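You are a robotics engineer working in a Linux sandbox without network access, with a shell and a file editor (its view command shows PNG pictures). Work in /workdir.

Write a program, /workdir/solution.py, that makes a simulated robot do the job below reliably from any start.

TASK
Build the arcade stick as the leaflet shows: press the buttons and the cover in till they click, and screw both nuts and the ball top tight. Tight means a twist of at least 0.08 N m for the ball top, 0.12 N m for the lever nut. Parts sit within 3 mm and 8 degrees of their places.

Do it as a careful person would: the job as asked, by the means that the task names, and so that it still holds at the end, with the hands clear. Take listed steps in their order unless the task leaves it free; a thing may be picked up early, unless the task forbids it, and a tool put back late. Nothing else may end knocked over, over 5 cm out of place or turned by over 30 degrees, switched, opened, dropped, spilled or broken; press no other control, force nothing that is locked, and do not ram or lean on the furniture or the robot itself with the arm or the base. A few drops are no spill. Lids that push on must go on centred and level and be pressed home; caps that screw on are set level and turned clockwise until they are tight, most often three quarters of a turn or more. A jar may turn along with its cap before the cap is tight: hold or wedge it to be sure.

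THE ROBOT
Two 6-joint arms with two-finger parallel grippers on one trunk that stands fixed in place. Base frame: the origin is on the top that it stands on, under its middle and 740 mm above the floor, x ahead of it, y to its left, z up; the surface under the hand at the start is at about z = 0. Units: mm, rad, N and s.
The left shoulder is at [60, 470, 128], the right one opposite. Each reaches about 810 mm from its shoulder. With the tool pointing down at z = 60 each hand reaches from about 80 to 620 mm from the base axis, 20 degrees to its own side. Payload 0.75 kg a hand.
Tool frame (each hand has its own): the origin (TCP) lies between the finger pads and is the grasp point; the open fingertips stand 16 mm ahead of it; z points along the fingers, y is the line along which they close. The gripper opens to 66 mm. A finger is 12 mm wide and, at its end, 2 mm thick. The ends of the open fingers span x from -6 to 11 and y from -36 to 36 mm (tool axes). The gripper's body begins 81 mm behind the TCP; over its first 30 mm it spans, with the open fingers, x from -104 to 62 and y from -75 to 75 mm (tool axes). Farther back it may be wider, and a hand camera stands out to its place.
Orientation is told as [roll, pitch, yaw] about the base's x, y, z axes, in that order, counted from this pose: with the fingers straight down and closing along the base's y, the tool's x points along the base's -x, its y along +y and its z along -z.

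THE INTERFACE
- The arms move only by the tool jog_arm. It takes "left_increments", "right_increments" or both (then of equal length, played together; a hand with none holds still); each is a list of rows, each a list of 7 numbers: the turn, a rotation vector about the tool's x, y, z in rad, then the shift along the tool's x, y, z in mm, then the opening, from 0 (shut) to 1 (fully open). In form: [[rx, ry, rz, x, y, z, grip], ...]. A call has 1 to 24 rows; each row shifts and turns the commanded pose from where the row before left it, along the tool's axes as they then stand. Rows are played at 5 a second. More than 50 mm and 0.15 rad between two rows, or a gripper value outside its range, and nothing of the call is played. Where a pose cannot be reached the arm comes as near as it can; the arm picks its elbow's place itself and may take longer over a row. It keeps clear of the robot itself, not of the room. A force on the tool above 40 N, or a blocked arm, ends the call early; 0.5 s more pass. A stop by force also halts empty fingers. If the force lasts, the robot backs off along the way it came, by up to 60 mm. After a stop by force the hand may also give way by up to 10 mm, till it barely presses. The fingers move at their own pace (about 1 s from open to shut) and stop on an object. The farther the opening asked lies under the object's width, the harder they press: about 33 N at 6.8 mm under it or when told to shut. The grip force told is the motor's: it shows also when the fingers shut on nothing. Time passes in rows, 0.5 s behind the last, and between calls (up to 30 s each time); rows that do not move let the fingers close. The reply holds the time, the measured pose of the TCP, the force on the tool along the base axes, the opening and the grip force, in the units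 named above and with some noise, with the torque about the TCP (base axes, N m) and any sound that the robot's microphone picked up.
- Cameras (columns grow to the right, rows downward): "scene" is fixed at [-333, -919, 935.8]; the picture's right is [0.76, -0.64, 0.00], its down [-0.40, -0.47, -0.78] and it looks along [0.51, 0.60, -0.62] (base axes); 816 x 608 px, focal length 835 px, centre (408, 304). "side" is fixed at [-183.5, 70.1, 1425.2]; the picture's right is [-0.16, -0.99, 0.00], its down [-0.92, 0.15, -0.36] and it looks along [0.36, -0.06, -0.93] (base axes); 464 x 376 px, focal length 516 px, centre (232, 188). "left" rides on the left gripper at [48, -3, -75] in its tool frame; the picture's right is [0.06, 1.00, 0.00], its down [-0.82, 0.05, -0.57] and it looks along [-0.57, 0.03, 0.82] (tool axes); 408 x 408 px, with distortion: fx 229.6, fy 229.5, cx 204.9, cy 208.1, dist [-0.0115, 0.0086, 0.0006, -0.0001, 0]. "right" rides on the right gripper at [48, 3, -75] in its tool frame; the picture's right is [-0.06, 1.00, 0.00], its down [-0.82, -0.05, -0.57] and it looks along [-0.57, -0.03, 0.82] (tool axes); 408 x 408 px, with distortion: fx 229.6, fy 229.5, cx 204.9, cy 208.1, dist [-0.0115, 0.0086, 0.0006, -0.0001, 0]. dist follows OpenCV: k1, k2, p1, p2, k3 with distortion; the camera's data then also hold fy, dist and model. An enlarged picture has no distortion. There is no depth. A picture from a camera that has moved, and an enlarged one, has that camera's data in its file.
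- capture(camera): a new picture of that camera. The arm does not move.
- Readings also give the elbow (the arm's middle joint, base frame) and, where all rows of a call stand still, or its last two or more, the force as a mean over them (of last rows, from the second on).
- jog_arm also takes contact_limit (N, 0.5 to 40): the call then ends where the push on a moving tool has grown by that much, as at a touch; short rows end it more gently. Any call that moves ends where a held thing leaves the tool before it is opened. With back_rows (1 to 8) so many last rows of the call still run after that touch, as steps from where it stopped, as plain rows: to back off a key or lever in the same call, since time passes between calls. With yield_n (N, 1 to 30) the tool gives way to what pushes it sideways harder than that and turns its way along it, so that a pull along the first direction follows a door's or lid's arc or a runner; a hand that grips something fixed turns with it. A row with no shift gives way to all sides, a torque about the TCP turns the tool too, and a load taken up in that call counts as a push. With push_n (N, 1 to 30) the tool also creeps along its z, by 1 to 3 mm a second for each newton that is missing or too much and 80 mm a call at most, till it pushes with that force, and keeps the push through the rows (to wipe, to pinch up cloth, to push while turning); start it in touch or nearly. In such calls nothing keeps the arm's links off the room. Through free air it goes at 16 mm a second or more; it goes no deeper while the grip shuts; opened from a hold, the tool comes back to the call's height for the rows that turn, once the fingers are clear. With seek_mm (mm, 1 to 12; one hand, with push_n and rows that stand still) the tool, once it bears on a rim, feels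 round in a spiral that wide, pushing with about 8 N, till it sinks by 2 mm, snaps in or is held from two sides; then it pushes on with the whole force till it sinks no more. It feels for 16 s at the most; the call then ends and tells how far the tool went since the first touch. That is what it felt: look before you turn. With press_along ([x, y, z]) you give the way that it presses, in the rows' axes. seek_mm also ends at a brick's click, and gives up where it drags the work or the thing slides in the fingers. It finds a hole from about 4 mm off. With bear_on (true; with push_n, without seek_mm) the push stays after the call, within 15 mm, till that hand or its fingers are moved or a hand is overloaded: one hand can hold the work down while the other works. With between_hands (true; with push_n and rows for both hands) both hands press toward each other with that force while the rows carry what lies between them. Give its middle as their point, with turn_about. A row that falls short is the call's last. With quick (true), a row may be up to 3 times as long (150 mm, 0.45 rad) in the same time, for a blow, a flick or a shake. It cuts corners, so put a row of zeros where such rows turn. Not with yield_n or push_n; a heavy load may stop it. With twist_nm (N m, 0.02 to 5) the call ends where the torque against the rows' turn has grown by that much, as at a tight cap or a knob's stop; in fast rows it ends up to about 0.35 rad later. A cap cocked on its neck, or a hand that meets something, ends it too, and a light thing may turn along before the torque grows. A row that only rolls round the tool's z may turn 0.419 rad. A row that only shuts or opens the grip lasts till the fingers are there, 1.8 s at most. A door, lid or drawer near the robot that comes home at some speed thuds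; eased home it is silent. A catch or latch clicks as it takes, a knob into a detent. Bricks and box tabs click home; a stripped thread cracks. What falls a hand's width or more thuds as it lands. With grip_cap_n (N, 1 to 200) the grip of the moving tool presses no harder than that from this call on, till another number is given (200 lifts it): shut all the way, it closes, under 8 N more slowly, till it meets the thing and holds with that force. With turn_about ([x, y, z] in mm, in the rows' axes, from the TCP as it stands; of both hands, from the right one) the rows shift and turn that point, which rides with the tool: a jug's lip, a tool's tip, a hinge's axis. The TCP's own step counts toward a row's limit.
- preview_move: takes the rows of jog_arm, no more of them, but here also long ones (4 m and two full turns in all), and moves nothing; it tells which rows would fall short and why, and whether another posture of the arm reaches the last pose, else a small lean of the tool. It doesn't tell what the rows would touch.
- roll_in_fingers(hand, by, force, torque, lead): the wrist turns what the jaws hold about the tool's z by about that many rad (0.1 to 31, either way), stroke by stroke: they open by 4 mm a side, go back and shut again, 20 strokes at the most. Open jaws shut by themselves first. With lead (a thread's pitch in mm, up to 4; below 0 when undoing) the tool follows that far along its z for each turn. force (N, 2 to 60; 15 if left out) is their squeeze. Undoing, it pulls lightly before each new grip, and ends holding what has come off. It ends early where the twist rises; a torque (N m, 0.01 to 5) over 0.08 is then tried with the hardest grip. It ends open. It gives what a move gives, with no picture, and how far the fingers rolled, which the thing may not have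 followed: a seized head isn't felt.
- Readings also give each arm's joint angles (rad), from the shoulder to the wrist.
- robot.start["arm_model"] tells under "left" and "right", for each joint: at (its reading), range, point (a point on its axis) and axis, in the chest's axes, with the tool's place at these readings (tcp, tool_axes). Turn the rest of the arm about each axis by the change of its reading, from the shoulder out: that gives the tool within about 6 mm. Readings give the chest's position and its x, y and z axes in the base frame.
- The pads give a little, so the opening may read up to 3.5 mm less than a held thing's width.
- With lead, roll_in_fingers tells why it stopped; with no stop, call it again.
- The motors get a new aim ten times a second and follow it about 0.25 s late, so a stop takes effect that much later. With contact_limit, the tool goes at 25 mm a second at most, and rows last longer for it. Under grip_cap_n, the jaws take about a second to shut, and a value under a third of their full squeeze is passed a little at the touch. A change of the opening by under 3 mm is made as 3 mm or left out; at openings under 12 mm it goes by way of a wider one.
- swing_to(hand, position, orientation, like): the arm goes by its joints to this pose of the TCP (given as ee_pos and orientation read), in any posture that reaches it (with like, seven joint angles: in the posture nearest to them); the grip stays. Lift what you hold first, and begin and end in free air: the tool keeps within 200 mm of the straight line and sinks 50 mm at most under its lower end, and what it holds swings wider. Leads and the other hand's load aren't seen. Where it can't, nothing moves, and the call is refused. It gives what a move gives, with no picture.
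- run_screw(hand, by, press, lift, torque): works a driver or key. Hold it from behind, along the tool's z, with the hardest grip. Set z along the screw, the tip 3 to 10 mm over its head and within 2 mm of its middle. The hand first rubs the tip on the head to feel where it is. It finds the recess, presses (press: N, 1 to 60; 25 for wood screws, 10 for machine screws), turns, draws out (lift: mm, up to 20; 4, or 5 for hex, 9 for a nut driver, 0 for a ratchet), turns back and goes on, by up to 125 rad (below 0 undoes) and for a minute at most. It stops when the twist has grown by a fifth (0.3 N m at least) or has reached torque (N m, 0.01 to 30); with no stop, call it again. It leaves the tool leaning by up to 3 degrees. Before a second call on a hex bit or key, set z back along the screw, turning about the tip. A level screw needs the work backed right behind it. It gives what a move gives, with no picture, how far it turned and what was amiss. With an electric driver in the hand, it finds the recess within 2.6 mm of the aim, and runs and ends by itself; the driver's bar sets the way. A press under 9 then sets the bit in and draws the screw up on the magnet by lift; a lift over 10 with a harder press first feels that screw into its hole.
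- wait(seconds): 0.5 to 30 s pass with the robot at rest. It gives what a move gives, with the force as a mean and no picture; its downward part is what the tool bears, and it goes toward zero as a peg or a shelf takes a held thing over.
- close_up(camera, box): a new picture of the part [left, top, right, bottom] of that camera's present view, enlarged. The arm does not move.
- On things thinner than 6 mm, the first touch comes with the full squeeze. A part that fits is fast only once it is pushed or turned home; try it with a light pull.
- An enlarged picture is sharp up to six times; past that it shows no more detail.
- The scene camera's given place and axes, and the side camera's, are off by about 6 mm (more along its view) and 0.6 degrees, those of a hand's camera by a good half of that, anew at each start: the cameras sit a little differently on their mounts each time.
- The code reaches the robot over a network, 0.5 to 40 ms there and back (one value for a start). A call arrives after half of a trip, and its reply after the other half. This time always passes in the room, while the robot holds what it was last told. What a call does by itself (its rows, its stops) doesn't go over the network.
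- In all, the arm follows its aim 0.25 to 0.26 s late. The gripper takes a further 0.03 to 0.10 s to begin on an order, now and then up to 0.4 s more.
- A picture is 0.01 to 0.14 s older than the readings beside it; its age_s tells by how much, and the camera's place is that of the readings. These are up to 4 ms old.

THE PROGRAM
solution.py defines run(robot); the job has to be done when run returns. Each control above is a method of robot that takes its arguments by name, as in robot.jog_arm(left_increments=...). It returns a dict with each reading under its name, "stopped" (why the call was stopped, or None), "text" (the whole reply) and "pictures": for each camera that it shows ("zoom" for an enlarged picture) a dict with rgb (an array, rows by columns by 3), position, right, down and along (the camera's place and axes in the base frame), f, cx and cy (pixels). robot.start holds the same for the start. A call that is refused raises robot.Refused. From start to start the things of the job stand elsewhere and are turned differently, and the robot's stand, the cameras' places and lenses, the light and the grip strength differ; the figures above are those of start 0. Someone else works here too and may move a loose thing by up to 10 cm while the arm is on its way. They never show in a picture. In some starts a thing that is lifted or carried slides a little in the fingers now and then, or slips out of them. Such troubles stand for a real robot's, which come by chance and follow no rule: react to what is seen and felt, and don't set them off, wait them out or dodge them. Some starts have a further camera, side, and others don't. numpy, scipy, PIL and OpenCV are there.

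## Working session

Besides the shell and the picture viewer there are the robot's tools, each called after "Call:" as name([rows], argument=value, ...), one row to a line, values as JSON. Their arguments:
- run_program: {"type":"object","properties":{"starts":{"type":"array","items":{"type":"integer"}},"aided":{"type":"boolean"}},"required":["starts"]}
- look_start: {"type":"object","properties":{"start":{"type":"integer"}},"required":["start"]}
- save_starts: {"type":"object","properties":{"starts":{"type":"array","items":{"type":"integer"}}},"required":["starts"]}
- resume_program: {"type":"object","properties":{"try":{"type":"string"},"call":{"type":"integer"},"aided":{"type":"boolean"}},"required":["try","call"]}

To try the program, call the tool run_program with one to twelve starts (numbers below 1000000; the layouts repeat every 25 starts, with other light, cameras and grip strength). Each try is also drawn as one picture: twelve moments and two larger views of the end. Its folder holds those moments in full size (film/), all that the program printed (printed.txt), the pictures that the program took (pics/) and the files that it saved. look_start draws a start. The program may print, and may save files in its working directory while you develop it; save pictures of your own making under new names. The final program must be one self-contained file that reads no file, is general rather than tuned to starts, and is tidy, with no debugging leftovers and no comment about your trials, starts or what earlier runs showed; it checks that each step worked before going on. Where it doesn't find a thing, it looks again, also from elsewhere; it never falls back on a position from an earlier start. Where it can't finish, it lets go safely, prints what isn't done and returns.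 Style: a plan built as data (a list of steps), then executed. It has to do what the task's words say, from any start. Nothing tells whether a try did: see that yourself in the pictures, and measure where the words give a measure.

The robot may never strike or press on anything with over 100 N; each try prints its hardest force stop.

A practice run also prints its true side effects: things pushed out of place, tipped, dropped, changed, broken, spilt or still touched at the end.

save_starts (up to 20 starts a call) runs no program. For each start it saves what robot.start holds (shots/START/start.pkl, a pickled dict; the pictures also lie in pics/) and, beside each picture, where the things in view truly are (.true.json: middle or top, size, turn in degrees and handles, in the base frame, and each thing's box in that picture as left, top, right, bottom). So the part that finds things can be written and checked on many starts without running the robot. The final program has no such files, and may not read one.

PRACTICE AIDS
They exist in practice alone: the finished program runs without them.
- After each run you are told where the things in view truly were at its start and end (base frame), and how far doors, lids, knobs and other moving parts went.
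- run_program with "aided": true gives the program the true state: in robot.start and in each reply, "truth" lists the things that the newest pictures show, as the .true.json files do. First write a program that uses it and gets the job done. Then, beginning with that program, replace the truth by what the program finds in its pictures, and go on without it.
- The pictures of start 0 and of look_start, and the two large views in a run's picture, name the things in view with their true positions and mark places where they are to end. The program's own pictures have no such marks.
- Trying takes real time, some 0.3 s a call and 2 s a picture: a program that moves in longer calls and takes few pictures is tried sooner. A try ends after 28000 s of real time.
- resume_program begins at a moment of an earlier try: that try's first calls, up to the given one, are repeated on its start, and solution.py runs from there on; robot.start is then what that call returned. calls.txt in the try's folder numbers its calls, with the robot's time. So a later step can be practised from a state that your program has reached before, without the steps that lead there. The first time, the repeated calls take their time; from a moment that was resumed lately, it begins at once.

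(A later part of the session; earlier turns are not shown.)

```bash
cd /workdir; cat src/d_hand.py
```

```text
# ---------------------------------------------------------------- arms

LIVE_JOINTS = [0, 1, 3, 4, 5, 6]
JOINT_MARGINS = np.array([0.06, 0.06, 0.25, 0.06, 0.06, 0.06])
JOINT_STIFFNESS = 1000 * np.array([43, 265, 227, 10, 37, 10])
ELBOW_ROOM = 500.0
SHORT_MOVE = 0.012
ROLL_STEP = 0.41
FULL_OPENING = 66.0
FOCAL, PICTURE_SIZE = 230.0, 408
FINGER = np.array([[13.3, 13.54, -10], [8.4, 1.52, TIP], [8.4, 0, TIP], [-1.5, -0.11, 15.8], [-12.7, 3.0, -15]])
FINGER_SHADOW = np.array([[20.4, 40, -42], [13.4, 13.6, -10], [8.4, 1.6, TIP], [8.4, 0, TIP], [-1.6, -0.1, TIP],
                          [-27.6, 7, -57], [-16.6, 40, -57]])
CAMERA_MOUNTS = {side: pose(turn((0, 0, k * 3.43 * DEG)) @ turn((0, -35.08 * DEG, 0)) @ turn((0, 0, 90 * DEG)), (47.9, k * 2.85, z))
                 for side, k, z in (("left", -1, -75.1), ("right", 1, -73.6))}


def finger(outline, width, side):
    return (outline + (0, width / 2, 0)) * (1, side, 1)


def eased(rows):
    """Shares of a move, row by row, that start and end it gently."""
    speeds = np.convolve(np.ones(max(int(rows + 1), 3)), (1, 2, 1))
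    return np.cumsum(speeds) / speeds.sum()


def rows_through(poses, jaws):
    return [[*np.roll(twist_of(inverse(a) @ b), 3).tolist(), jaws] for a, b in zip(poses, poses[1:])]


def roll(angle, opening):
    """Rows that roll the tool clockwise."""
    count = max(1, int(np.ceil(abs(angle) / ROLL_STEP - 0.01)))
    return [[0, 0, float(angle) / count, 0, 0, 0, opening / FULL_OPENING]] * count


def box_skin(box, step):
    low, high = ((box.x + k * box.wide / 2, box.y + k * box.deep / 2, z) for k, z in ((-1, box.low), (1, box.high)))
    grid = np.stack(np.meshgrid(*[np.linspace(a, b, int((b - a) / step) + 2) for a, b in zip(low, high)]), -1).reshape(-1, 3)
    return grid[((grid == low) | (grid == high)).any(1)]


GRIPPER_BODY = [Prism(62, 152, -102, -73, x=-3), Prism(42, 44, -97, -73, x=41), Prism(78, 54, -137, -95, x=-73),
                Prism(70, 60, -220, -137, x=-5)]
BODY_SKIN = np.vstack([box_skin(box, 22) for box in GRIPPER_BODY])
FINGER_CUTS = (TIP, 12, 8, 3, -3, -10, -20, -32, -45, -58, -72)


def finger_cut(z):
    """A finger's least and greatest x at a height, and how far its two faces stand from the pad's end."""
    return (np.interp(z, (-50, -15, TIP), (-26, -12.7, -1.5)), np.interp(z, (-50, -10, TIP), (27, 13.3, 8.4)),
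            0.1 * (TIP - z), np.interp(z, (-45, -10, TIP), (29, 13.5, 1.5)))


@lru_cache(64)
def gripper_skin(width):
    """Points on the gripper, in the tool's frame, with the room that each is to keep."""
    rows = []
    for z in FINGER_CUTS:
        back, front, inner, outer = finger_cut(z)
        rows += [(x, k * (width / 2 + y), z, 0.04 * (TIP - z)) for k in (-1, 1) for y in (inner, outer)
                 for x in np.linspace(back, front, 5)]
    return np.vstack([rows, np.c_[BODY_SKIN, np.full(len(BODY_SKIN), 7.0)]])


def gripper_solids(width):
    solids = list(GRIPPER_BODY)
    for high, low in zip(FINGER_CUTS, FINGER_CUTS[1:]):
        back, front, inner, outer = finger_cut((high + low) / 2)
        solids += [Prism(front - back, outer - inner, low, high, 0, (back + front) / 2, k * (width + inner + outer) / 2)
                   for k in (-1, 1)]
    return solids


class Chain:
    """The kinematics of an arm as its motors read it."""

    def __init__(self, model, chest):
        self.at = np.array(model["at"])[LIVE_JOINTS]
        self.limits = np.array(model["range"])[LIVE_JOINTS]
        self.points = carry(chest, model["point"])[LIVE_JOINTS]
        self.axes = unit(np.array(model["axis"])[LIVE_JOINTS] @ chest[:3, :3].T)
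        self.tool = chest @ from_axes(model["tool_axes"], model["tcp"])
        self.shoulder = self.points[1]

    def frames(self, joints):
        """The tool's pose, and a point on the axis of each joint with that axis."""
        rotation, origin = np.eye(3), np.zeros(3)
        points, axes = [], []
        for point, axis, angle in zip(self.points, self.axes, joints - self.at):
            points.append(rotation @ point + origin)
            axes.append(rotation @ axis)
            rotation = rotation @ turn(axis * angle)
            origin = points[-1] - rotation @ point
        return pose(rotation, origin) @ self.tool, np.array(points), np.array(axes)

    def forward(self, joints):
        return self.frames(joints)[0]

    def jacobian(self, joints):
        tool, points, axes = self.frames(joints)
        return tool, np.vstack([np.cross(axes, tool[:3, 3] - points).T, axes.T])

    def bearing(self, position):
        return np.arctan2(*(position - self.shoulder)[1::-1])

    def solve(self, goal, seed=None):
        """The joint angles for a pose, or None where the arm does not reach it."""
        if seed is None:
            seed = self.at.copy()
            seed[0] += self.axes[0, 2] * wrap(self.bearing(goal[:3, 3]) - self.bearing(self.tool[:3, 3]))
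            tool, _, axes = self.frames(seed)
            seed[5] = wrap(seed[5] + axes[5, 2] * wrap(yaw_of(goal) - yaw_of(tool)))
        joints = np.array(seed, float)
        scale = np.array([1, 1, 1, 200, 200, 200.0])
        for _ in range(30):
            tool, slope = self.jacobian(joints)
            miss = scale * np.r_[goal[:3, 3] - tool[:3, 3], turn_of(goal[:3, :3] @ tool[:3, :3].T)]
            if length(miss) < 0.003:
                return joints
            slope = slope * scale[:, None]
            step = np.linalg.solve(slope.T @ slope + np.eye(6), slope.T @ miss)
            joints += step * min(1, 0.4 / np.abs(step).max())
        return None

    def load(self, joints):
        """How heavily the arm's weight bears on the shoulder."""
        _, points, axes = self.frames(joints)
        outward = np.cross(axes[1], UP)
        return (0.75 * (points[2] - points[1]) + 1.35 * (points[4] - points[1])) @ outward / 300


class Hand:
    """An arm with its gripper and camera.  Poses are true ones, as far as the calibration tells."""

    ERROR_SPREAD = np.r_[np.array([1, 1, 1.5, 3, 3, 3]) * DEG, 2, 2, 2, 0.3 * DEG, 0.3 * DEG, 0.01 * DEG,
                         4, 4, 4, np.full(3, 0.4 * DEG), 0.1 * DEG]

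    def __init__(self, robot, side):
        start = robot.start
        self.robot, self.side, self.sign = robot, side, 1 if side == "left" else -1
        self.chain = Chain(start["arm_model"][side], from_axes(start["chest axes"], start["chest position"]))
        self.snaps = 0
        self.read(start)
        self.told_mount = CAMERA_MOUNTS[side]
        self.errors = np.zeros(len(self.ERROR_SPREAD))
        self.command, self.anchored = self.chain.forward(self.joints), False
        self.jaws = 1.0
        self.way = np.zeros(6, int)
        self.learnt = np.zeros((5, 6))
        self.held = None

    # what the readings mean

    def read(self, reply):
        self.reply = reply
        told = pose(Rotation.from_euler("xyz", self.reading("orientation")).as_matrix() @ DOWN, self.reading("ee_pos"))
        rough = np.array(self.reading("joint angles"))[LIVE_JOINTS]
        fine = self.chain.solve(told, rough)
        self.joints = rough if fine is None else fine
        self.width = self.reading("width")
        self.snaps += any(line.startswith("heard") and "snap" in line for line in reply.get("text", "").splitlines())
        return reply

    def reading(self, name):
        return self.reply[f"{self.side}_{name}"]

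    def holds(self, grip):
        return -4.5 < self.width - grip.width < 0.5 and self.jaws == 0

    def empty(self):
        return self.width < 3 or self.jaws > 0

    def bears(self):
        """Whether the tool bears down on something."""
        return self.reading("force")[2] > 10

    def bias(self, joints):
        return self.errors[:6] + np.eye(6)[1] * self.errors[18] * self.chain.load(joints)

    @property
    def base(self):
        foot = shift(*self.chain.shoulder)
        return foot @ twist(self.errors[6:12]) @ inverse(foot)

    @property
    def mount(self):
        return self.told_mount @ twist(self.errors[12:18])

    def pose_at(self, joints):
        return self.base @ self.chain.forward(joints + self.bias(joints))

    @property
    def pose(self):
        return self.pose_at(self.joints)

    def joints_for(self, goal, seed=None):
        true = self.chain.solve(inverse(self.base) @ goal, None if seed is None else seed + self.errors[:6])
        return None if true is None else true - self.bias(true)

    def allows(self, joints):
        """Whether a posture keeps off the joints' stops, the wrist bent, and the elbow off the room beside the bench."""
        low, high = self.chain.limits.T
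        return bool((joints > low + JOINT_MARGINS).all() and (joints < high - 0.06).all() and joints[4] > 0.35
                    and abs(self.chain.frames(joints)[1][2, 1]) < ELBOW_ROOM)

    def reach(self, goal, seed=None):
        joints = self.joints_for(goal, seed)
        return joints if joints is not None and self.allows(joints) else None

    def reach_tilted(self, goal):
        """A posture for a pose that is far from pointing down."""
        swing, joints = turn_between(goal[:3, 2], -UP), None
        for share in np.linspace(1, 0, 2 + int(2 * length(swing))):
            joints = self.reach(pose(turn(share * swing) @ goal[:3, :3], goal[:3, 3]), joints)
            if joints is None:
                break
        return joints

    def permits(self, postures):
        """Whether the robot's guard against itself lets the arm go through these postures, with a little to spare."""
        place = self.chain.forward(postures[-1])[:3, 3]
        inward = min((self.chain.shoulder - place)[:2], -place[:2], key=length)
        if length(inward) > 270:
            return True
        way = self.route(postures[0])
        poses = [self.chain.forward(joints) for joints in way[::len(way) // 16 + 1]]
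        poses += [shift(*5 * unit(inward), 0) @ self.chain.forward(joints) for joints in postures]
        text = self.robot.preview_move(**{self.side + "_increments": rows_through([self.command] + poses, 1.0)})["text"]
        return all(int(row) <= len(poses) - len(postures) for row in re.findall(r"\d+", text.split("(")[0]))

    def reach_near(self, goal):
        """A posture for a pose that may give way toward the middle of the arm's range."""
        outward = (goal[:3, 3] - self.chain.shoulder) * (1, 1, 0)
        way = unit(outward) * np.sign(400 - length(outward))
        for distance in range(0, 200, 15):
            joints = self.reach(shift(*way * distance) @ goal)
            if joints is not None:
                return joints
        return None

    def skin(self, postures, width, load=None):
        """Points on the arm, its gripper and its load in these postures, with the room that each is to keep."""
        on_tool = gripper_skin(width)
        if load is not None:
            points = carry(load.pose, load.kind.form.skin)
            on_tool = np.vstack([on_tool, np.c_[points, np.zeros(len(points))]])
        rows = []
        for joints in postures:
            tool, points, _ = self.chain.frames(joints + self.bias(joints))
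            forearm = np.linspace(points[4], points[2], 8)
            rows += [np.c_[carry(self.base @ tool, on_tool[:, :3]), on_tool[:, 3]], np.c_[forearm, np.full(8, 45.0)]]
        rows = np.vstack(rows)
        return rows[:, :3], rows[:, 3]

    def bodies(self, joints):
        """The gripper and the forearm in a posture, as obstacles for the other hand."""
        _, points, _ = self.chain.frames(joints)
        forearm = pose(turn(turn_between(UP, points[2] - points[4])), points[4])
        return [(self.pose_at(joints), gripper_solids(self.width)), (forearm, [cylinder(90, -30, 320)])]

    # seeing

    def look_at(self, place, radius):
        """An enlarged picture of what lies within a radius of a place."""
        point = carry(inverse(self.pose @ self.mount), place)
        half = int(np.clip(radius * FOCAL * length(point) / point[2] ** 2, 34, PICTURE_SIZE / 2))
        left, top = np.clip(FOCAL * point[:2] / point[2] + PICTURE_SIZE / 2 - half, 0, PICTURE_SIZE - 2 * half).astype(int).tolist()
        return self.look([left, top, left + 2 * half, top + 2 * half])

    def look(self, box=None):
        if box is None:
            return self.view_of(self.robot.capture(camera=self.side)["pictures"][self.side])
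        return self.view_of(self.robot.close_up(camera=self.side, box=box)["pictures"]["zoom"])

    def view_of(self, picture):
        view = View(picture)
        joints = self.chain.solve(view.told @ inverse(self.told_mount), self.joints)
        view.joints = self.joints = self.joints if joints is None else joints
        view.pose = self.pose @ self.mount
        margin = (1.0 if self.errors.any() else 7.0) * view.focal[0] / 100
        for side in (-1, 1):
            view.cover(carry(inverse(self.mount), finger(FINGER_SHADOW, self.width, side)), margin)
        view.free[:2] = view.free[-2:] = view.free[:, :2] = view.free[:, -2:] = 0
        return view

    def find_fingers(self, view):
        """Fits the outline of the open fingers, which tells how the camera sits on the gripper."""
        rows = []
        for side in (-1, 1):
            corners = finger(FINGER, self.width, side)[::side]
            rows += [stroke(a, b, 0.7) for a, b in zip(corners, corners[1:])]
        rows = with_contrast(np.vstack(rows), LIGHTER)
        bare = copy(view)
        bare.free = np.ones_like(view.free)
        prior, sigma = inverse(self.told_mount), (4, 4, 4, 0.5 * DEG, 0.5 * DEG, 0.5 * DEG)
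        fits = [fit_edges(bare, lambda seen: rows[bare.shows(carry(seen, rows[:, :3]))], prior, sigma,
                          (12, 8, 5, 3, 2, 1.5), prior @ shift(x, y, 0)) for x in (-5, 0, 5) for y in (-5, 0, 5)]
        return max(fits, key=lambda fit: fit.matched)

    # moving

    def lag(self, joints, way):
        """How far each joint stays from its command; way is +-2 after a long move, +-1 after a short one, else 0."""
        load = self.chain.load(joints)
        sag = np.array([0, 5 + 8 * load, 5, 0, 1.5, 0])
        friction = np.array([2.7, 7.5 + 4.8 * abs(load), 9, 3.5, 4.5, 4.3])
        learnt = np.where(way, self.learnt[way, range(6)], self.learnt[[-2, 2]].mean(0))
        return (sag - np.sign(way) * friction) / 1000 + learnt

    def anchor(self):
        """Gives the arm a command that is known, without moving it; only in free air."""
        self.way = np.zeros(6, int)
        command = self.chain.forward(self.joints - self.lag(self.joints, self.way))
        self.read(self.robot.swing_to(hand=self.side, position=command[:3, 3].tolist(), like=self.reading("joint angles"),
                                      orientation=Rotation.from_matrix(command[:3, :3] @ DOWN).as_euler("xyz").tolist()))
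        self.command, self.anchored = command, True

    def jog(self, rows, **options):
        """Plays rows; tells whether a rise of the twist ended them."""
        stopped = self.read(self.robot.jog_arm(**{self.side + "_increments": rows}, **options))["stopped"]
        for row in rows:
            self.command, self.jaws = self.command @ pose(turn(row[:3]), row[3:6]), float(row[6])
        if stopped or "out of reach" in self.reply["text"]:
            self.command, self.anchored = self.chain.forward(self.joints), False
        if self.held and self.empty():
            raise Trouble(f"the {self.held.kind.name} has slipped out")
        if stopped and "torque grew" not in stopped:
            raise Trouble(stopped)
        return bool(stopped)

    def send(self, commands):
        """Plays commanded joint angles, a row each."""
        poses = [self.command]
        for joints in commands:
            start = poses[-1]
            step = twist_of(inverse(start) @ self.chain.forward(joints))
            count = int(max(length(step[:3]) / 48, length(step[3:]) / 0.145)) + 1
            poses += [start @ twist(step * k / count) for k in range(1, count + 1)]
        rows = rows_through(poses, self.jaws)
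        for first in range(0, len(rows), 24):
            self.jog(rows[first:first + 24])

    def follow(self, path):
        """Leads the joints through a path of readings, making up for their sag and friction."""
        path = np.array([self.joints] + list(path))
        commands, size = [], 1 + (np.ptp(path, axis=0) > SHORT_MOVE)
        for k, joints in enumerate(path):
            change = path[min(k + 2, len(path) - 1)] - path[max(k - 2, 0)]
            self.way = np.where(np.abs(change) > 0.0007, np.where(change > 0, size, -size), self.way if k else 0)
            commands.append(joints - self.lag(joints, self.way))
        self.send(commands)

    def route(self, goal, start=None, pace=35.0):
        """Joint angles on the way to goal joint angles, along an arc round the shoulder."""
        start = self.joints if start is None else start
        ends = np.array([self.chain.forward(joints)[:3, 3] for joints in (start, goal)])
        bearings = np.unwrap([self.chain.bearing(end) for end in ends])
        radii = length((ends - self.chain.shoulder)[:, :2])
        size = max(length(ends[1] - ends[0]) / pace, np.abs(goal - start).max() / 0.11)
        path = []
        for t in eased(size)[:-1]:
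            seed = start + t * (goal - start)
            bearing, radius, z = (a + t * (b - a) for a, b in (bearings, radii, ends[:, 2]))
            x, y = self.chain.shoulder[:2] + radius * np.array([np.cos(bearing), np.sin(bearing)])
            joints = self.chain.solve(pose(self.chain.forward(seed)[:3, :3], (x, y, z)), seed)
            path.append(seed if joints is None else joints)
        return path + [goal]

    def line(self, goal, pace, start=None):
        """Joint angles on the straight way to a pose."""
        path = [self.joints if start is None else start]
        here = self.pose_at(path[0])
        step = twist_of(inverse(here) @ goal)
        for t in eased(max(length(step[:3]) / pace, length(step[3:]) / 0.1)):
            path.append(self.joints_for(here @ twist(step * t), path[-1]))
            if path[-1] is None:
                raise Trouble(f"the {self.side} hand cannot reach there")
        return path[1:]

    def go(self, path):
        """Follows a path through free air, and corrects the lag of the joints by how far they miss its end."""
        start = self.joints
        self.follow(path)
        if not self.anchored and not self.bears():
            self.anchor()
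            self.follow(self.route(path[-1]))
        elif not self.bears():
            self.learnt[self.way, range(6)] += 0.3 * np.clip(self.joints - path[-1], -0.008, 0.008)
            note("lag", self.side, self.way, 1000 * (self.joints - path[-1]), 1000 * (path[-1] - start), 1000 * self.learnt[self.way, range(6)])

    def rise(self, height, pace=14.0):
        self.follow(self.line(raised(self.pose, height), pace))

    def miss(self, goal):
        return self.pose[:3, 3] - goal[:3, 3]

    def settle(self, goal, tolerance, pace=12.0, weights=(1, 1, 0.4)):
        """Goes straight to a pose and makes up for what the joints' friction leaves."""
        for _ in range(4):
            self.go(self.line(goal, pace))
            if length(self.miss(goal) * weights) < tolerance or self.bears():
                break

    def push(self, start, end):
        """Bears straight down on what the tool touches, with a force that grows from start to end."""
        joints = self.joints
        per_newton = -self.chain.jacobian(joints)[1][2] / JOINT_STIFFNESS
        self.way = np.where(per_newton > 0, 2, -2) * (np.abs(per_newton) > 1e-4)
        hold = joints - self.lag(joints, self.way)
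        self.send([hold + force * per_newton for force in np.linspace(start, end, 4)])

    def strokes(self, stroke, place):
        """Takes hold at a place and turns clockwise, in as many strokes as go into a call.

        Gives the angle turned, or None where the twist rose.
        """
        opening = self.jaws * FULL_OPENING
        nudge = np.clip(0.6 * carry(inverse(self.pose), place), -2, 2)
        forth = roll(0, 0) + roll(stroke, 0)
        again = roll(0, opening) + roll(-stroke, opening) + forth
        count = (23 - len(forth)) // len(again)
        if self.jog([[0, 0, 0, *nudge.tolist(), self.jaws]] + forth + again * count, twist_nm=0.08):
            self.relax()
            return None
        return (count + 1) * stroke

    def wind_back(self, wrist, opening):
        """Lets go, and rolls back to an angle of the wrist."""
        self.jog(roll(0, opening) + roll(self.joints[5] - wrist, opening))

    def tighten(self, goal):
        """Takes hold and turns on in small steps; tells whether the twist reached a goal."""
        self.set_opening(0)
        step = 0.04
        for _ in range(24):
            self.jog(roll(step / 2, 0) * 2)
            lacking = goal - self.reading("wrist_torque")[2]
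            note("twist", goal - lacking, self.width, self.pose[:3, 3], self.reading("force"))
            if lacking < 0:
                return True
            step = np.clip(0.4 * lacking, 0.02, 0.1)
        return False

    def relax(self):
        """Takes the make-up for friction out of the command, so that the arm does not creep on."""
        self.way = np.zeros(6, int)
        self.send([self.joints - self.lag(self.joints, self.way)])

    def set_opening(self, width, **options):
        self.jaws = float(np.clip(width / FULL_OPENING, 0, 1))
        self.jog([[0, 0, 0, 0, 0, 0, self.jaws]], **options)


def calibrate(hands, fingers, sightings, case):
    """Finds the arms' errors and the case's pose that best explain the sightings of both."""
    finger_roots = [fingers[hand].certainty(0.1, 0.1 * DEG, 1.0) for hand in hands]
    case_roots = [fit.certainty(0.35, 0.1 * DEG, 1.5) for _, _, fit in sightings]
    size = len(Hand.ERROR_SPREAD)

    def apply(values):
        for k, hand in enumerate(hands):
            hand.errors = values[3 + k * size:3 + (k + 1) * size] * Hand.ERROR_SPREAD
        return case @ level(10 * values[0], 10 * values[1], 0, 3 * DEG * values[2])

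    def misses(values):
        placed = apply(values)
        rows = [values[:3] / 5, values[3:]]
        rows += [scale @ twist_of(inverse(fingers[hand].seen) @ inverse(hand.mount))
                 for hand, scale in zip(hands, finger_roots)]
        for (hand, joints, fit), scale in zip(sightings, case_roots):
            miss = scale @ twist_of(inverse(hand.pose_at(joints) @ hand.mount @ fit.seen) @ placed)
            rows.append(miss / (1 + miss @ miss / 100) ** 0.25)
        return np.concatenate(rows)

    first = np.concatenate([np.zeros(3)] + [hand.errors / Hand.ERROR_SPREAD for hand in hands])
    return apply(least_squares(misses, first, method="lm", xtol=1e-4, ftol=1e-4).x)
```

```bash
cd /workdir; cat src/c_parts.py
```

```text
# ---------------------------------------------------------------- the parts

TIP, PAD_MIDDLE = 16.0, 3.4     # where the fingers end along the tool's z, and their pads' middle along its x
LENGTHWISE, CROSSWISE = (0, np.pi), (np.pi / 2, -np.pi / 2)


@dataclass
class Grip:
    """A place where the fingers take a part."""
    width: float
    height: float
    depth: float            # how far the fingertips reach past it
    yaws: tuple = tuple(np.arange(0, 360, 15) * DEG)
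    x: float = 0.0

    @property
    def pads(self):
        """The place in the tool's frame."""
        return np.array([PAD_MIDDLE, 0, TIP - self.depth])

    def tool(self, yaw, pitch=0.0, sway=0.0, side=0.0):
        """The tool's pose on the part; it comes from a side, which is 0 for the top, and leans from there."""
        rise = max(0.0, self.depth * (np.cos(pitch) - 1) + 5 * abs(np.sin(pitch)))
        frame = level(self.x, 0, self.height, yaw) @ twist((0, 0, 0, 0, -side, 0))
        return swung(frame @ tool_pose(UP * rise, 0, pitch) @ shift(*-self.pads), (sway, 0, 0), self.pads)

    def squared(self, in_hand):
        """How a part sits in the tool's frame once the jaws have turned it square to themselves."""
        middle = np.array([self.x, 0, self.height])
        across = max(((-np.sin(yaw), np.cos(yaw), 0) for yaw in self.yaws), key=in_hand[1, :3].dot)
        return shift(0, -carry(in_hand, middle)[1], 0) @ swung(in_hand, turn_between(across, in_hand[1, :3]), middle)


@dataclass(eq=False)
class Form:
    """The shape of a part that stands on z = 0, and how the fingers take it."""
    solids: list
    marks: list             # flat outlines on the solids, such as the mouths of holes
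    outline: list           # flat outlines at one height, by which the part is searched for
    face: list              # points that show its colour
    grip: Grip
    rescue: Grip            # for a part that has fallen over
    symmetry: float = 0.0   # the turn after which it looks the same; 0 where it is round

    @cached_property
    def radius(self):
        return length(self.outline[0].rim(0, 2)[:, :2]).max()

    @property
    def height(self):
        return max(solid.high for solid in self.solids)

    @property
    def cell(self):
        """The step in which it is searched for."""
        return float(np.clip(self.radius / 12, 1.0, 2.5))

    @cached_property
    def skin(self):
        eyes = [(300, 0, 0), (0, 300, 0), (0, 0, 300)]
        return np.vstack([solid.edges(np.array(eye, float), 8)[:, :3] for solid in self.solids for eye in eyes])

    @cached_property
    def middle(self):
        return (self.skin.min(0) + self.skin.max(0)) / 2

    @property
    def extent(self):
        return length(self.skin - self.middle).max()

    def edges(self, eye, step):
        return visible_edges(self, tuple(5 * np.round(eye / 5)), round(step, 1))


@lru_cache(256)
def visible_edges(form, eye, step):
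    rows = np.vstack([shape.edges(np.array(eye), step) for shape in form.solids + form.marks])
    return rows[~hidden(form.solids, np.array(eye), rows[:, :3])]


@dataclass(eq=False)
class Kind:
    name: str
    form: Form
    count: int
    hue: tuple = (-180, 180)
    saturation: tuple = (0.0, 1.0)
    brightness: tuple = (0.0, 99.0)     # compared with the ground round it

    def has_colour(self, colour, ground):
        hue, saturation, _ = cv2.cvtColor(np.float32([[colour]]) / 255, cv2.COLOR_RGB2HSV)[0, 0]
        values = (wrap(hue, 360), saturation, colour.sum() / (ground.sum() + 1))
        return all(low <= value <= high for value, (low, high) in zip(values, (self.hue, self.saturation, self.brightness)))


@dataclass(eq=False)
class Thing:
    kind: Kind
    pose: np.ndarray
    score: float = 1.0
    sharpness: float = 0.0  # pixels per mm in the picture that showed it
    standing: bool = True   # upright on the mat or on a tray
    sure: bool = True       # of which way up it is
    grip: Grip = None       # by which a hand holds it

    @property
    def merit(self):
        return (self.score - 0.6) * min(self.sharpness, 2.0) ** 2

    @property
    def place(self):
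        return self.pose[:3, 3]

    @property
    def middle(self):
        return carry(self.pose, self.kind.form.middle)

    @property
    def from_top(self):
        """Whether a held part is held as it has to be for its seat."""
        return self.pose[2, 2] < -np.cos(45 * DEG) and (self.grip is self.kind.form.grip or self.kind is BALL)

    def shades(self, place):
        """Whether a place lies under or over the part."""
        column = np.c_[np.tile(place[:2], (45, 1)), np.arange(0, 90, 2)]
        return distance_to(self.kind.form.solids, carry(inverse(self.pose), column)).min() < 4


def ring(diameter, z, x=0.0, y=0.0):
    return cylinder(diameter, z, z, x, y)


def spots(diameter, z):
    return ring(diameter, z).rim(z, diameter / 4)[:, :3]


def button(body):
    return Form([cylinder(body, 1.8, 17), cylinder(body + 4, 17, 21, bevel=1.1), cylinder(body - 4.6, 20, 25.3, bevel=0.75)],
                [ring(body - 3.7, 21)], [ring(body + 4, 19)], spots(body / 2, 25), Grip(body + 4, 18.5, 5.5), Grip(body + 4, 18, 4.5))


LARGE, SMALL = button(29.7), button(23.7)
NUT = Kind("nut",
           Form([cylinder(15, 0, 3), cylinder(19.95, 3, 12, bevel=0.78)], [ring(6.5, 12), ring(6.5, 0)],
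                [ring(19.4, 11.5), ring(6.5, 11.5)], spots(13, 12), Grip(20, 8, 3.5), Grip(20, 6, 3)), 2, (22, 65), (0.3, 1))
SLEEVE = Kind("sleeve",
              Form([cylinder(13.2, 0, 32, bevel=0.63)], [ring(9.6, 32), ring(9.6, 0)], [ring(11.5, 32)],
                   np.r_[spots(11.4, 32), spots(11.4, 28), spots(11.4, 24)], Grip(13, 24, 7), Grip(13, 6, 4)), 1, (5, 35), (0.3, 1))
DISC = Kind("dust disc",
            Form([cylinder(37.8, 0, 2.4), cylinder(22, 3.5, 9)], [ring(14, 9), ring(14, 0)], [ring(37.8, 2)],
                 np.r_[spots(30, 2.4), spots(18, 9)], Grip(22, 6.5, 2.5), Grip(37.8, 1.2, 4)),
            1, saturation=(0, 0.45), brightness=(0, 0.95))
BALL = Kind("ball top", Form([Sphere(17.4, 16.6)], [], [ring(35.5, 16.6)], spots(18, 31), Grip(35, 16.6, 8), Grip(35, 16.6, 8)),
            1, (-15, 14), (0.45, 1))
BOARD = Kind("encoder board",
             Form([Prism(73.9, 41.9, 1.1, 2.7, 2.3), Prism(16.1, 18, 2.7, 14.3, 0.5), Prism(5.1, 30, 2.7, 7.9, 0.1, 31),
                   Prism(5.1, 30, 2.7, 7.9, 0.1, -31)], [],
                  [Prism(74, 42, 5, 5, 2), Prism(5, 30, 5, 5, 0.1, 31), Prism(5, 30, 5, 5, 0.1, -31)],
                  [(x, y, 2.7) for x in (-20, -10, 10, 20) for y in (-16, 16)],
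                  Grip(16, 10, 4.5, CROSSWISE), Grip(42, 1.9, 5, LENGTHWISE), np.pi), 1, (110, 175), (0.15, 1))
COVER = Kind("cover",
             Form([Prism(81.5, 49.5, 7, 11, 3.2, bevel=1.05), Prism(74.6, 42, 0, 7, 1)], [], [Prism(81.5, 49.5, 10, 10, 3)],
                  spots(36, 11), Grip(50, 8.5, 4, LENGTHWISE), Grip(42, 3, 3, LENGTHWISE, 18), np.pi), 1, (5, 35), (0.25, 1))
LEVER = Kind("lever unit",
             Form([Prism(54.5, 101.9, 27.3, 29.3, 6), Prism(55.8, 55.8, 0, 27.3, 1), cylinder(9, 29.3, 61.2, bevel=1.4),
                   cylinder(6.1, 61.2, 69.3, bevel=1)], [ring(7.2, z, 0, y) for z in (27.3, 29.3) for y in (40, -40)],
                  [Prism(54.5, 102, 29, 29, 6), ring(7.2, 29, 0, 40), ring(7.2, 29, 0, -40)],
                  spots(44, 29.3), Grip(9, 50, 9), Grip(55.8, 14, 6, LENGTHWISE + CROSSWISE), np.pi), 1, saturation=(0, 0.35))
WHITE = Kind("white button", SMALL, 3, saturation=(0, 0.3), brightness=(1.1, 99))
RED = Kind("red button", LARGE, 2, (-15, 14), (0.3, 1))
YELLOW = Kind("yellow button", LARGE, 2, (35, 70), (0.25, 1))
GREEN = Kind("green button", LARGE, 2, (105, 160), (0.3, 1))
BLUE = Kind("blue button", LARGE, 2, (-165, -115), (0.3, 1))
KINDS = [BOARD, COVER, WHITE, RED, YELLOW, GREEN, BLUE, LEVER, NUT, SLEEVE, DISC, BALL]


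def in_frame(frame, bodies):
    """Bodies, which are pairs of a pose and solids, as seen from a frame."""
    return [(inverse(frame) @ place, solids) for place, solids in bodies]


def showing_edges(view, form, seen, covers):
    """The edges of a part that the picture can show; covers are in the camera's frame."""
    into = inverse(seen)
    rows = form.edges(into[:3, 3], max(0.7, 1.5 * seen[2, 3] / view.focal[0], form.radius / 25))
    rows = rows[view.shows(carry(seen, rows[:, :3]))]
    return with_contrast(unhidden(rows, into[:3, 3], in_frame(seen, covers)))


def fit_form(view, form, prior, sigma, reach, covers=(), start=None):
    """Fits a part, searching this many mm round where it is expected."""
    scale = view.focal[0] / prior[2, 3]
    finest = max(1.2, 0.55 * scale)
    return fit_edges(view, lambda seen: showing_edges(view, form, seen, covers), prior, sigma,
                     np.geomspace(max(reach * scale, finest), finest, 6), start)


def search_form(view, form, prior, sigma, span, covers=(), start=None):
    """Fits a part from each shift, up to a span, that lays its rims on edges: they are easily taken for one another."""
    start = prior if start is None else start
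    pixels, normals = edge_pixels(view, showing_edges(view, form, start, covers), start)
    shifts = np.dstack(np.meshgrid(*[np.linspace(-span, span, int(span / 0.15) + 1)] * 2))
    moved = (pixels + shifts[:, :, None] * view.focal / start[2, 3]).reshape(shifts.size // 2, -1, 2)
    change = length(view.sample(view.tones, moved + normals / 2) - view.sample(view.tones, moved - normals / 2))
    score = np.float32(change / (change + 0.05)).sum(1).reshape(shifts.shape[:2])
    peaks = score == cv2.dilate(score, np.ones((3, 3)))
    starts = [start] + [shift(x, y, 0) @ start for x, y in shifts[peaks][np.argsort(-score[peaks])[:4]]]
    fits = [fit_form(view, form, prior, sigma, 0.9, covers, start) for start in starts]
    return max(fits, key=lambda fit: fit.share - 0.015 * length((fit.seen - prior)[:3, 3]))


def weigh(form, seen, prior, doubt, axes=None):
    """Weighs a fitted pose, whose distance rests on the part's size alone, against an expected one.

    doubt is the spread of the expected pose along the axes of a frame, or else along its own.
    """
    axes = (prior if axes is None else axes)[:3, :3]
    middle, expected = (carry(matrix, UP * form.outline[0].high) for matrix in (seen, prior))
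    noise = 0.1 ** 2 * np.eye(3) + np.outer(middle, middle) * (0.003 + 0.1 / form.radius) ** 2
    doubt = axes @ np.diag(np.square(doubt)) @ axes.T
    return shift(*noise @ np.linalg.solve(doubt + noise, expected - middle)) @ seen


def direction_field(view, seen, xs, ys):
    """The direction of the picture's edges on a plane, as the cosine and sine of twice their angle."""
    pixels, known = flatten(view, seen, xs, ys)
    cell = (xs[1] - xs[0]) * view.focal[0] / abs(inverse(seen)[2, 3])
    tones = view.sample(cv2.GaussianBlur(view.tones, (0, 0), max(0.3, 0.4 * cell)), pixels)
    dx, dy = (cv2.Sobel(tones, cv2.CV_32F, k, 1 - k, scale=1 / 8) for k in (1, 0))
    weight = known / ((dx * dx + dy * dy).sum(2) + (0.03 * min(cell, 1.0)) ** 2)
    return (dx * dx - dy * dy).sum(2) * weight, 2 * (dx * dy).sum(2) * weight


def correlate(fields, cells, tangents):
    """How well edges, given in cells round a middle, run along a direction field wherever that middle is put."""
    half = int(np.abs(cells).max()) + 2
    i, j = np.round(cells + half).astype(int).T
    score = 0
    for image, wave in zip(fields, (np.cos, np.sin)):
        kernel = np.zeros((2 * half + 1, 2 * half + 1), np.float32)
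        np.add.at(kernel, (j, i), -wave(2 * np.arctan2(tangents[:, 1], tangents[:, 0])) / len(cells))
        score = score + cv2.filter2D(image, -1, kernel, borderType=cv2.BORDER_CONSTANT)
    return score


def match_outline(view, form, area):
    """Poses on the bench, within an area (least and greatest x and y), where a form's outline shows."""
    xs, ys = np.arange(area[0], area[2], form.cell), np.arange(area[1], area[3], form.cell)
    fields = direction_field(view, inverse(view.pose) @ shift(0, 0, form.outline[0].high + 2), xs, ys)
    rows = np.vstack([shape.rim(0, 0.5) for shape in form.outline])
    yaws = np.arange(0, form.symmetry, 5 * DEG) if form.symmetry else [0.0]
    scores = [correlate(fields, *(rows[:, k:k + 3] @ turn(UP * yaw)[:2].T / form.cell for k in (0, 3))) for yaw in yaws]
    best, span = np.max(scores, axis=0), int(form.radius / form.cell) + 2
    peaks = np.argwhere((best > 0.45) & (best == cv2.dilate(best, np.ones((span, span)))))
    return [level(xs[i], ys[j], 0, yaws[np.argmax([score[j, i] for score in scores])]) for j, i in peaks]


def colours_of(view, form, seen):
    """The colour of a part's face and that of the ground round it."""
    around = form.outline[0].rim(0, 4)
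    around = around[:, :3] + 8 * np.cross(around[:, 3:], UP) + UP * form.outline[0].high
    return [np.median(view.sample(view.rgb, view.pixels(carry(seen, points))), axis=0) for points in (form.face, around)]


def edge_score(view, rows, seen):
    """How well the picture's edges run along a model's, from -1 to 1."""
    rows = rows[view.shows(carry(seen, rows[:, :3]))]
    if len(rows) < 6:
        return 0.0
    pixels, normals = edge_pixels(view, rows, seen)
    across, with_ = (((view.sample(view.tones, pixels + way / 2) - view.sample(view.tones, pixels - way / 2)) ** 2).sum(1)
                     for way in (normals, normals[:, ::-1] * (-1, 1)))
    return float(np.mean((across - with_) / (across + with_ + 0.03 ** 2)))


def likeness(view, form, seen, in_view):
    """How much the picture shows a form at a pose; 0 where too little of it is in view."""
    eye = inverse(seen)[:3, 3]
    rows = form.edges(eye, 1.5)
    if view.shows(carry(seen, rows[:, :3])).mean() < in_view:
        return 0.0
    return edge_score(view, rows, seen)


def judge(view, kind, seen, in_view):
    """How sure it is that a part of this kind shows at a pose."""
    if not kind.has_colour(*colours_of(view, kind.form, seen)):
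        return 0.0
    score = likeness(view, kind.form, seen, in_view)
    # A red button has nearly the outline of the ball: it wins where the rim of its plunger shows.
    if kind is RED:
        return min(score, 0.2 + edge_score(view, LARGE.solids[-1].rim(LARGE.height, 1.5), seen))
    return min(score, 0.73) if kind is BALL else score


def detect(view, kinds, area, in_view=0.9):
    """The parts of these kinds that stand in an area of the bench."""
    found, into = [], inverse(view.pose)
    xs, ys = np.arange(area[0], area[2] + 9, 10), np.arange(area[1], area[3] + 9, 10)
    rows, columns = np.nonzero(flatten(view, into @ shift(0, 0, 15), xs, ys)[1])
    if len(rows) < 9:
        return found
    area = xs[columns.min()] - 10, ys[rows.min()] - 10, xs[columns.max()] + 10, ys[rows.max()] + 10
    for form in dict.fromkeys(kind.form for kind in kinds):
        alike = [kind for kind in kinds if kind.form is form]
        for rough in match_outline(view, form, area):
            seen = into @ rough @ shift(0, 0, 2)
            if any(kind.has_colour(*colours_of(view, form, seen)) for kind in alike):
                spin = 3 * DEG if form.symmetry else 1e-4
                seen = fit_form(view, form, seen, (4, 4, 1.5, 0.3 * DEG, 0.3 * DEG, spin), 2.5).seen
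                found += [Thing(kind, view.pose @ seen, judge(view, kind, seen, in_view), view.focal[0] / seen[2, 3])
                          for kind in alike]
    return [thing for thing in found if thing.score > 0.62]


# ---------------------------------------------------------------- parts that have fallen

def resemblance(tones, wanted):
    """How near colours are to that of a part, from 0 to 1; strong colours may fade or be shaded."""
    vivid = length(wanted[1:])
    return np.exp(-length((tones - wanted) / (0.45 + 0.15 * vivid, 0.45 + 0.25 * vivid, 0.25 + 0.25 * vivid)) ** 2)


def colour_patches(view, wanted, size):
    """Directions, in the camera's frame, of patches of a colour and a size in pixels; the plainest first."""
    alike = np.float32(resemblance(view.tones, wanted))
    alike *= 1 - cv2.dilate(1 - view.free, np.ones((5, 5)))
    patch = cv2.GaussianBlur(alike, (0, 0), size / 2) - cv2.GaussianBlur(alike, (0, 0), 1.5 * size)
    peaks = np.argwhere((patch > 0.08) & (patch == cv2.dilate(patch, np.ones((int(2 * size),) * 2))))
    peaks = peaks[np.argsort(-patch[tuple(peaks.T)])]
    return np.c_[(peaks[:, ::-1] - view.centre) / view.focal, np.ones(len(peaks))]


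def attitudes(form):
    """Ways in which a part may lie, as poses with its middle at the origin."""
    axes = np.eye(3)[[1, 0]] if form.symmetry else np.eye(3)[[1]]
    tilted = [] if form is BALL.form else list(product(axes, (25, 50, 80, 100, 130, 155), range(0, 360, 15)))
    flat = list(product(axes[:1], (0, 180) if tilted else (0,), range(0, 180, 10) if form.symmetry else (0,)))
    return [level(0, 0, 0, yaw * DEG) @ pose(turn(axis * tilt * DEG), (0, 0, 0)) @ shift(*-form.middle)
            for axis, tilt, yaw in flat + tilted]


def match_attitudes(view, form, poses, place):
    """For each way to lie near a place: how well the picture shows it, and the ray on which its middle is then."""
    into = inverse(view.pose) @ shift(*place)
    span = 14 + 0.3 * form.radius
    count = int((span + 1.2 * form.extent) / form.cell)
    cells = form.cell * np.arange(-count, count + 1)
    fields = direction_field(view, shift(*into[:3, 3]), cells, cells)
    near = np.hypot(*np.meshgrid(cells, cells)) < span
    found = []
    for seen in (into @ lying for lying in poses):
        rows = form.edges(inverse(seen)[:3, 3], form.cell)
        pixels, normals = edge_pixels(view, rows, seen)
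        flat = (pixels - view.pixels(into[:3, 3])) * into[2, 3] / view.focal / form.cell
        _, score, _, (i, j) = cv2.minMaxLoc(correlate(fields, flat, normals[:, ::-1] * (-1, 1)) * near)
        found.append((score, view.pose[:3, :3] @ unit(into[:3, 3] + (cells[i], cells[j], 0))))
    return found


def meeting(views, rays):
    """The point nearest to a ray of each camera."""
    across = [np.eye(3) - np.outer(ray, ray) for ray in rays]
    return np.linalg.solve(sum(across), sum(matrix @ view.pose[:3, 3] for matrix, view in zip(across, views)))


def fit_together(views, form, rough, bodies):
    """Fits a part in several pictures at once; gives how much of its edges they bear out, their share, and its pose."""
    lean = 1e-4 if form is BALL.form else 12 * DEG
    sigma = 4, 4, 4, lean, lean, lean if form.symmetry else 1e-4
    for reach in (1.5 * form.cell + 1, 1.5, 0.8):
        fits = [fit_form(view, form, inverse(view.pose) @ rough, sigma, reach, in_frame(view.pose, bodies)) for view in views]
        scales = [fit.certainty(0.4, 0.4 * DEG, 2.0) for fit in fits]
        changes = [scale @ twist_of(inverse(rough) @ view.pose @ fit.seen) for scale, view, fit in zip(scales, views, fits)]
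        rough = rough @ twist(np.linalg.lstsq(np.vstack(scales), np.concatenate(changes), rcond=None)[0])
    fits = [fit_form(view, form, inverse(view.pose) @ rough, (0.3, 0.3, 0.3, 1e-3, 1e-3, 1e-3), 0.5, in_frame(view.pose, bodies))
            for view in views]
    scores = [edge_score(view, showing_edges(view, form, fit.seen, in_frame(view.pose, bodies)), fit.seen) for view, fit in zip(views, fits)]
    sizes = [fit.tried for fit in fits]
    return np.dot(np.subtract(scores, 0.35), sizes), np.dot(scores, sizes) / (sum(sizes) + 20), rough


def locate(views, form, place, bodies):
    """The pose of a part that lies anyhow near a place, with how well the pictures show it."""
    poses = attitudes(form)
    matches = list(zip(*[match_attitudes(view, form, poses, place) for view in views]))
    ranks = np.argsort([-sum(score for score, _ in match) for match in matches])
    chosen = [k for way in (-1, 0, 1) for k in [k for k in ranks if round(0.8 * poses[k][2, 2]) == way][:3]]
    fits = [fit_together(views, form, shift(*meeting(views, [ray for _, ray in matches[k]])) @ poses[k], bodies) for k in chosen]
    note("  located", [(int(a), round(b, 2), int(tilt_of(c) / DEG)) for a, b, c in fits])
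    return max(fits, key=lambda fit: fit[0])[1:]


def find_hole(view, seen):
    """The direction in which the ball's hole lies, in the ball's frame; None where the picture shows no dark spot on it."""
    ball = BALL.form.solids[0]
    x, y = np.mgrid[-0.9:0.9:0.02, -0.9:0.9:0.02].reshape(2, -1)
    frame = turn(turn_between(UP, inverse(seen)[:3, 3] - UP * ball.z))
    ways = np.c_[x, y, np.sqrt(np.abs(1 - x * x - y * y))][x * x + y * y < 0.85] @ frame.T
    across = unit(np.cross(ways, frame[:, 0]))[:, None]
    angles = np.arange(0, 360, 30)[:, None] * DEG
    circle = np.cos(angles) * across + np.sin(angles) * np.cross(ways[:, None], across)
    inner, outer = (view.sample(view.smooth[..., 0], view.pixels(carry(seen, UP * ball.z + ball.radius * unit(
        ball.radius * ways[:, None] + radius * circle)))) for radius in (1.8, 4.6))
    darkness = np.maximum(0.75 - inner.max(1) / outer.min(1), 0)
    darkness *= ways @ ways[darkness.argmax()] > 0.98
    note("  hole", darkness.max(), (darkness > 0).sum())
    return unit(darkness @ ways) if darkness.max() > 0.05 else None
```

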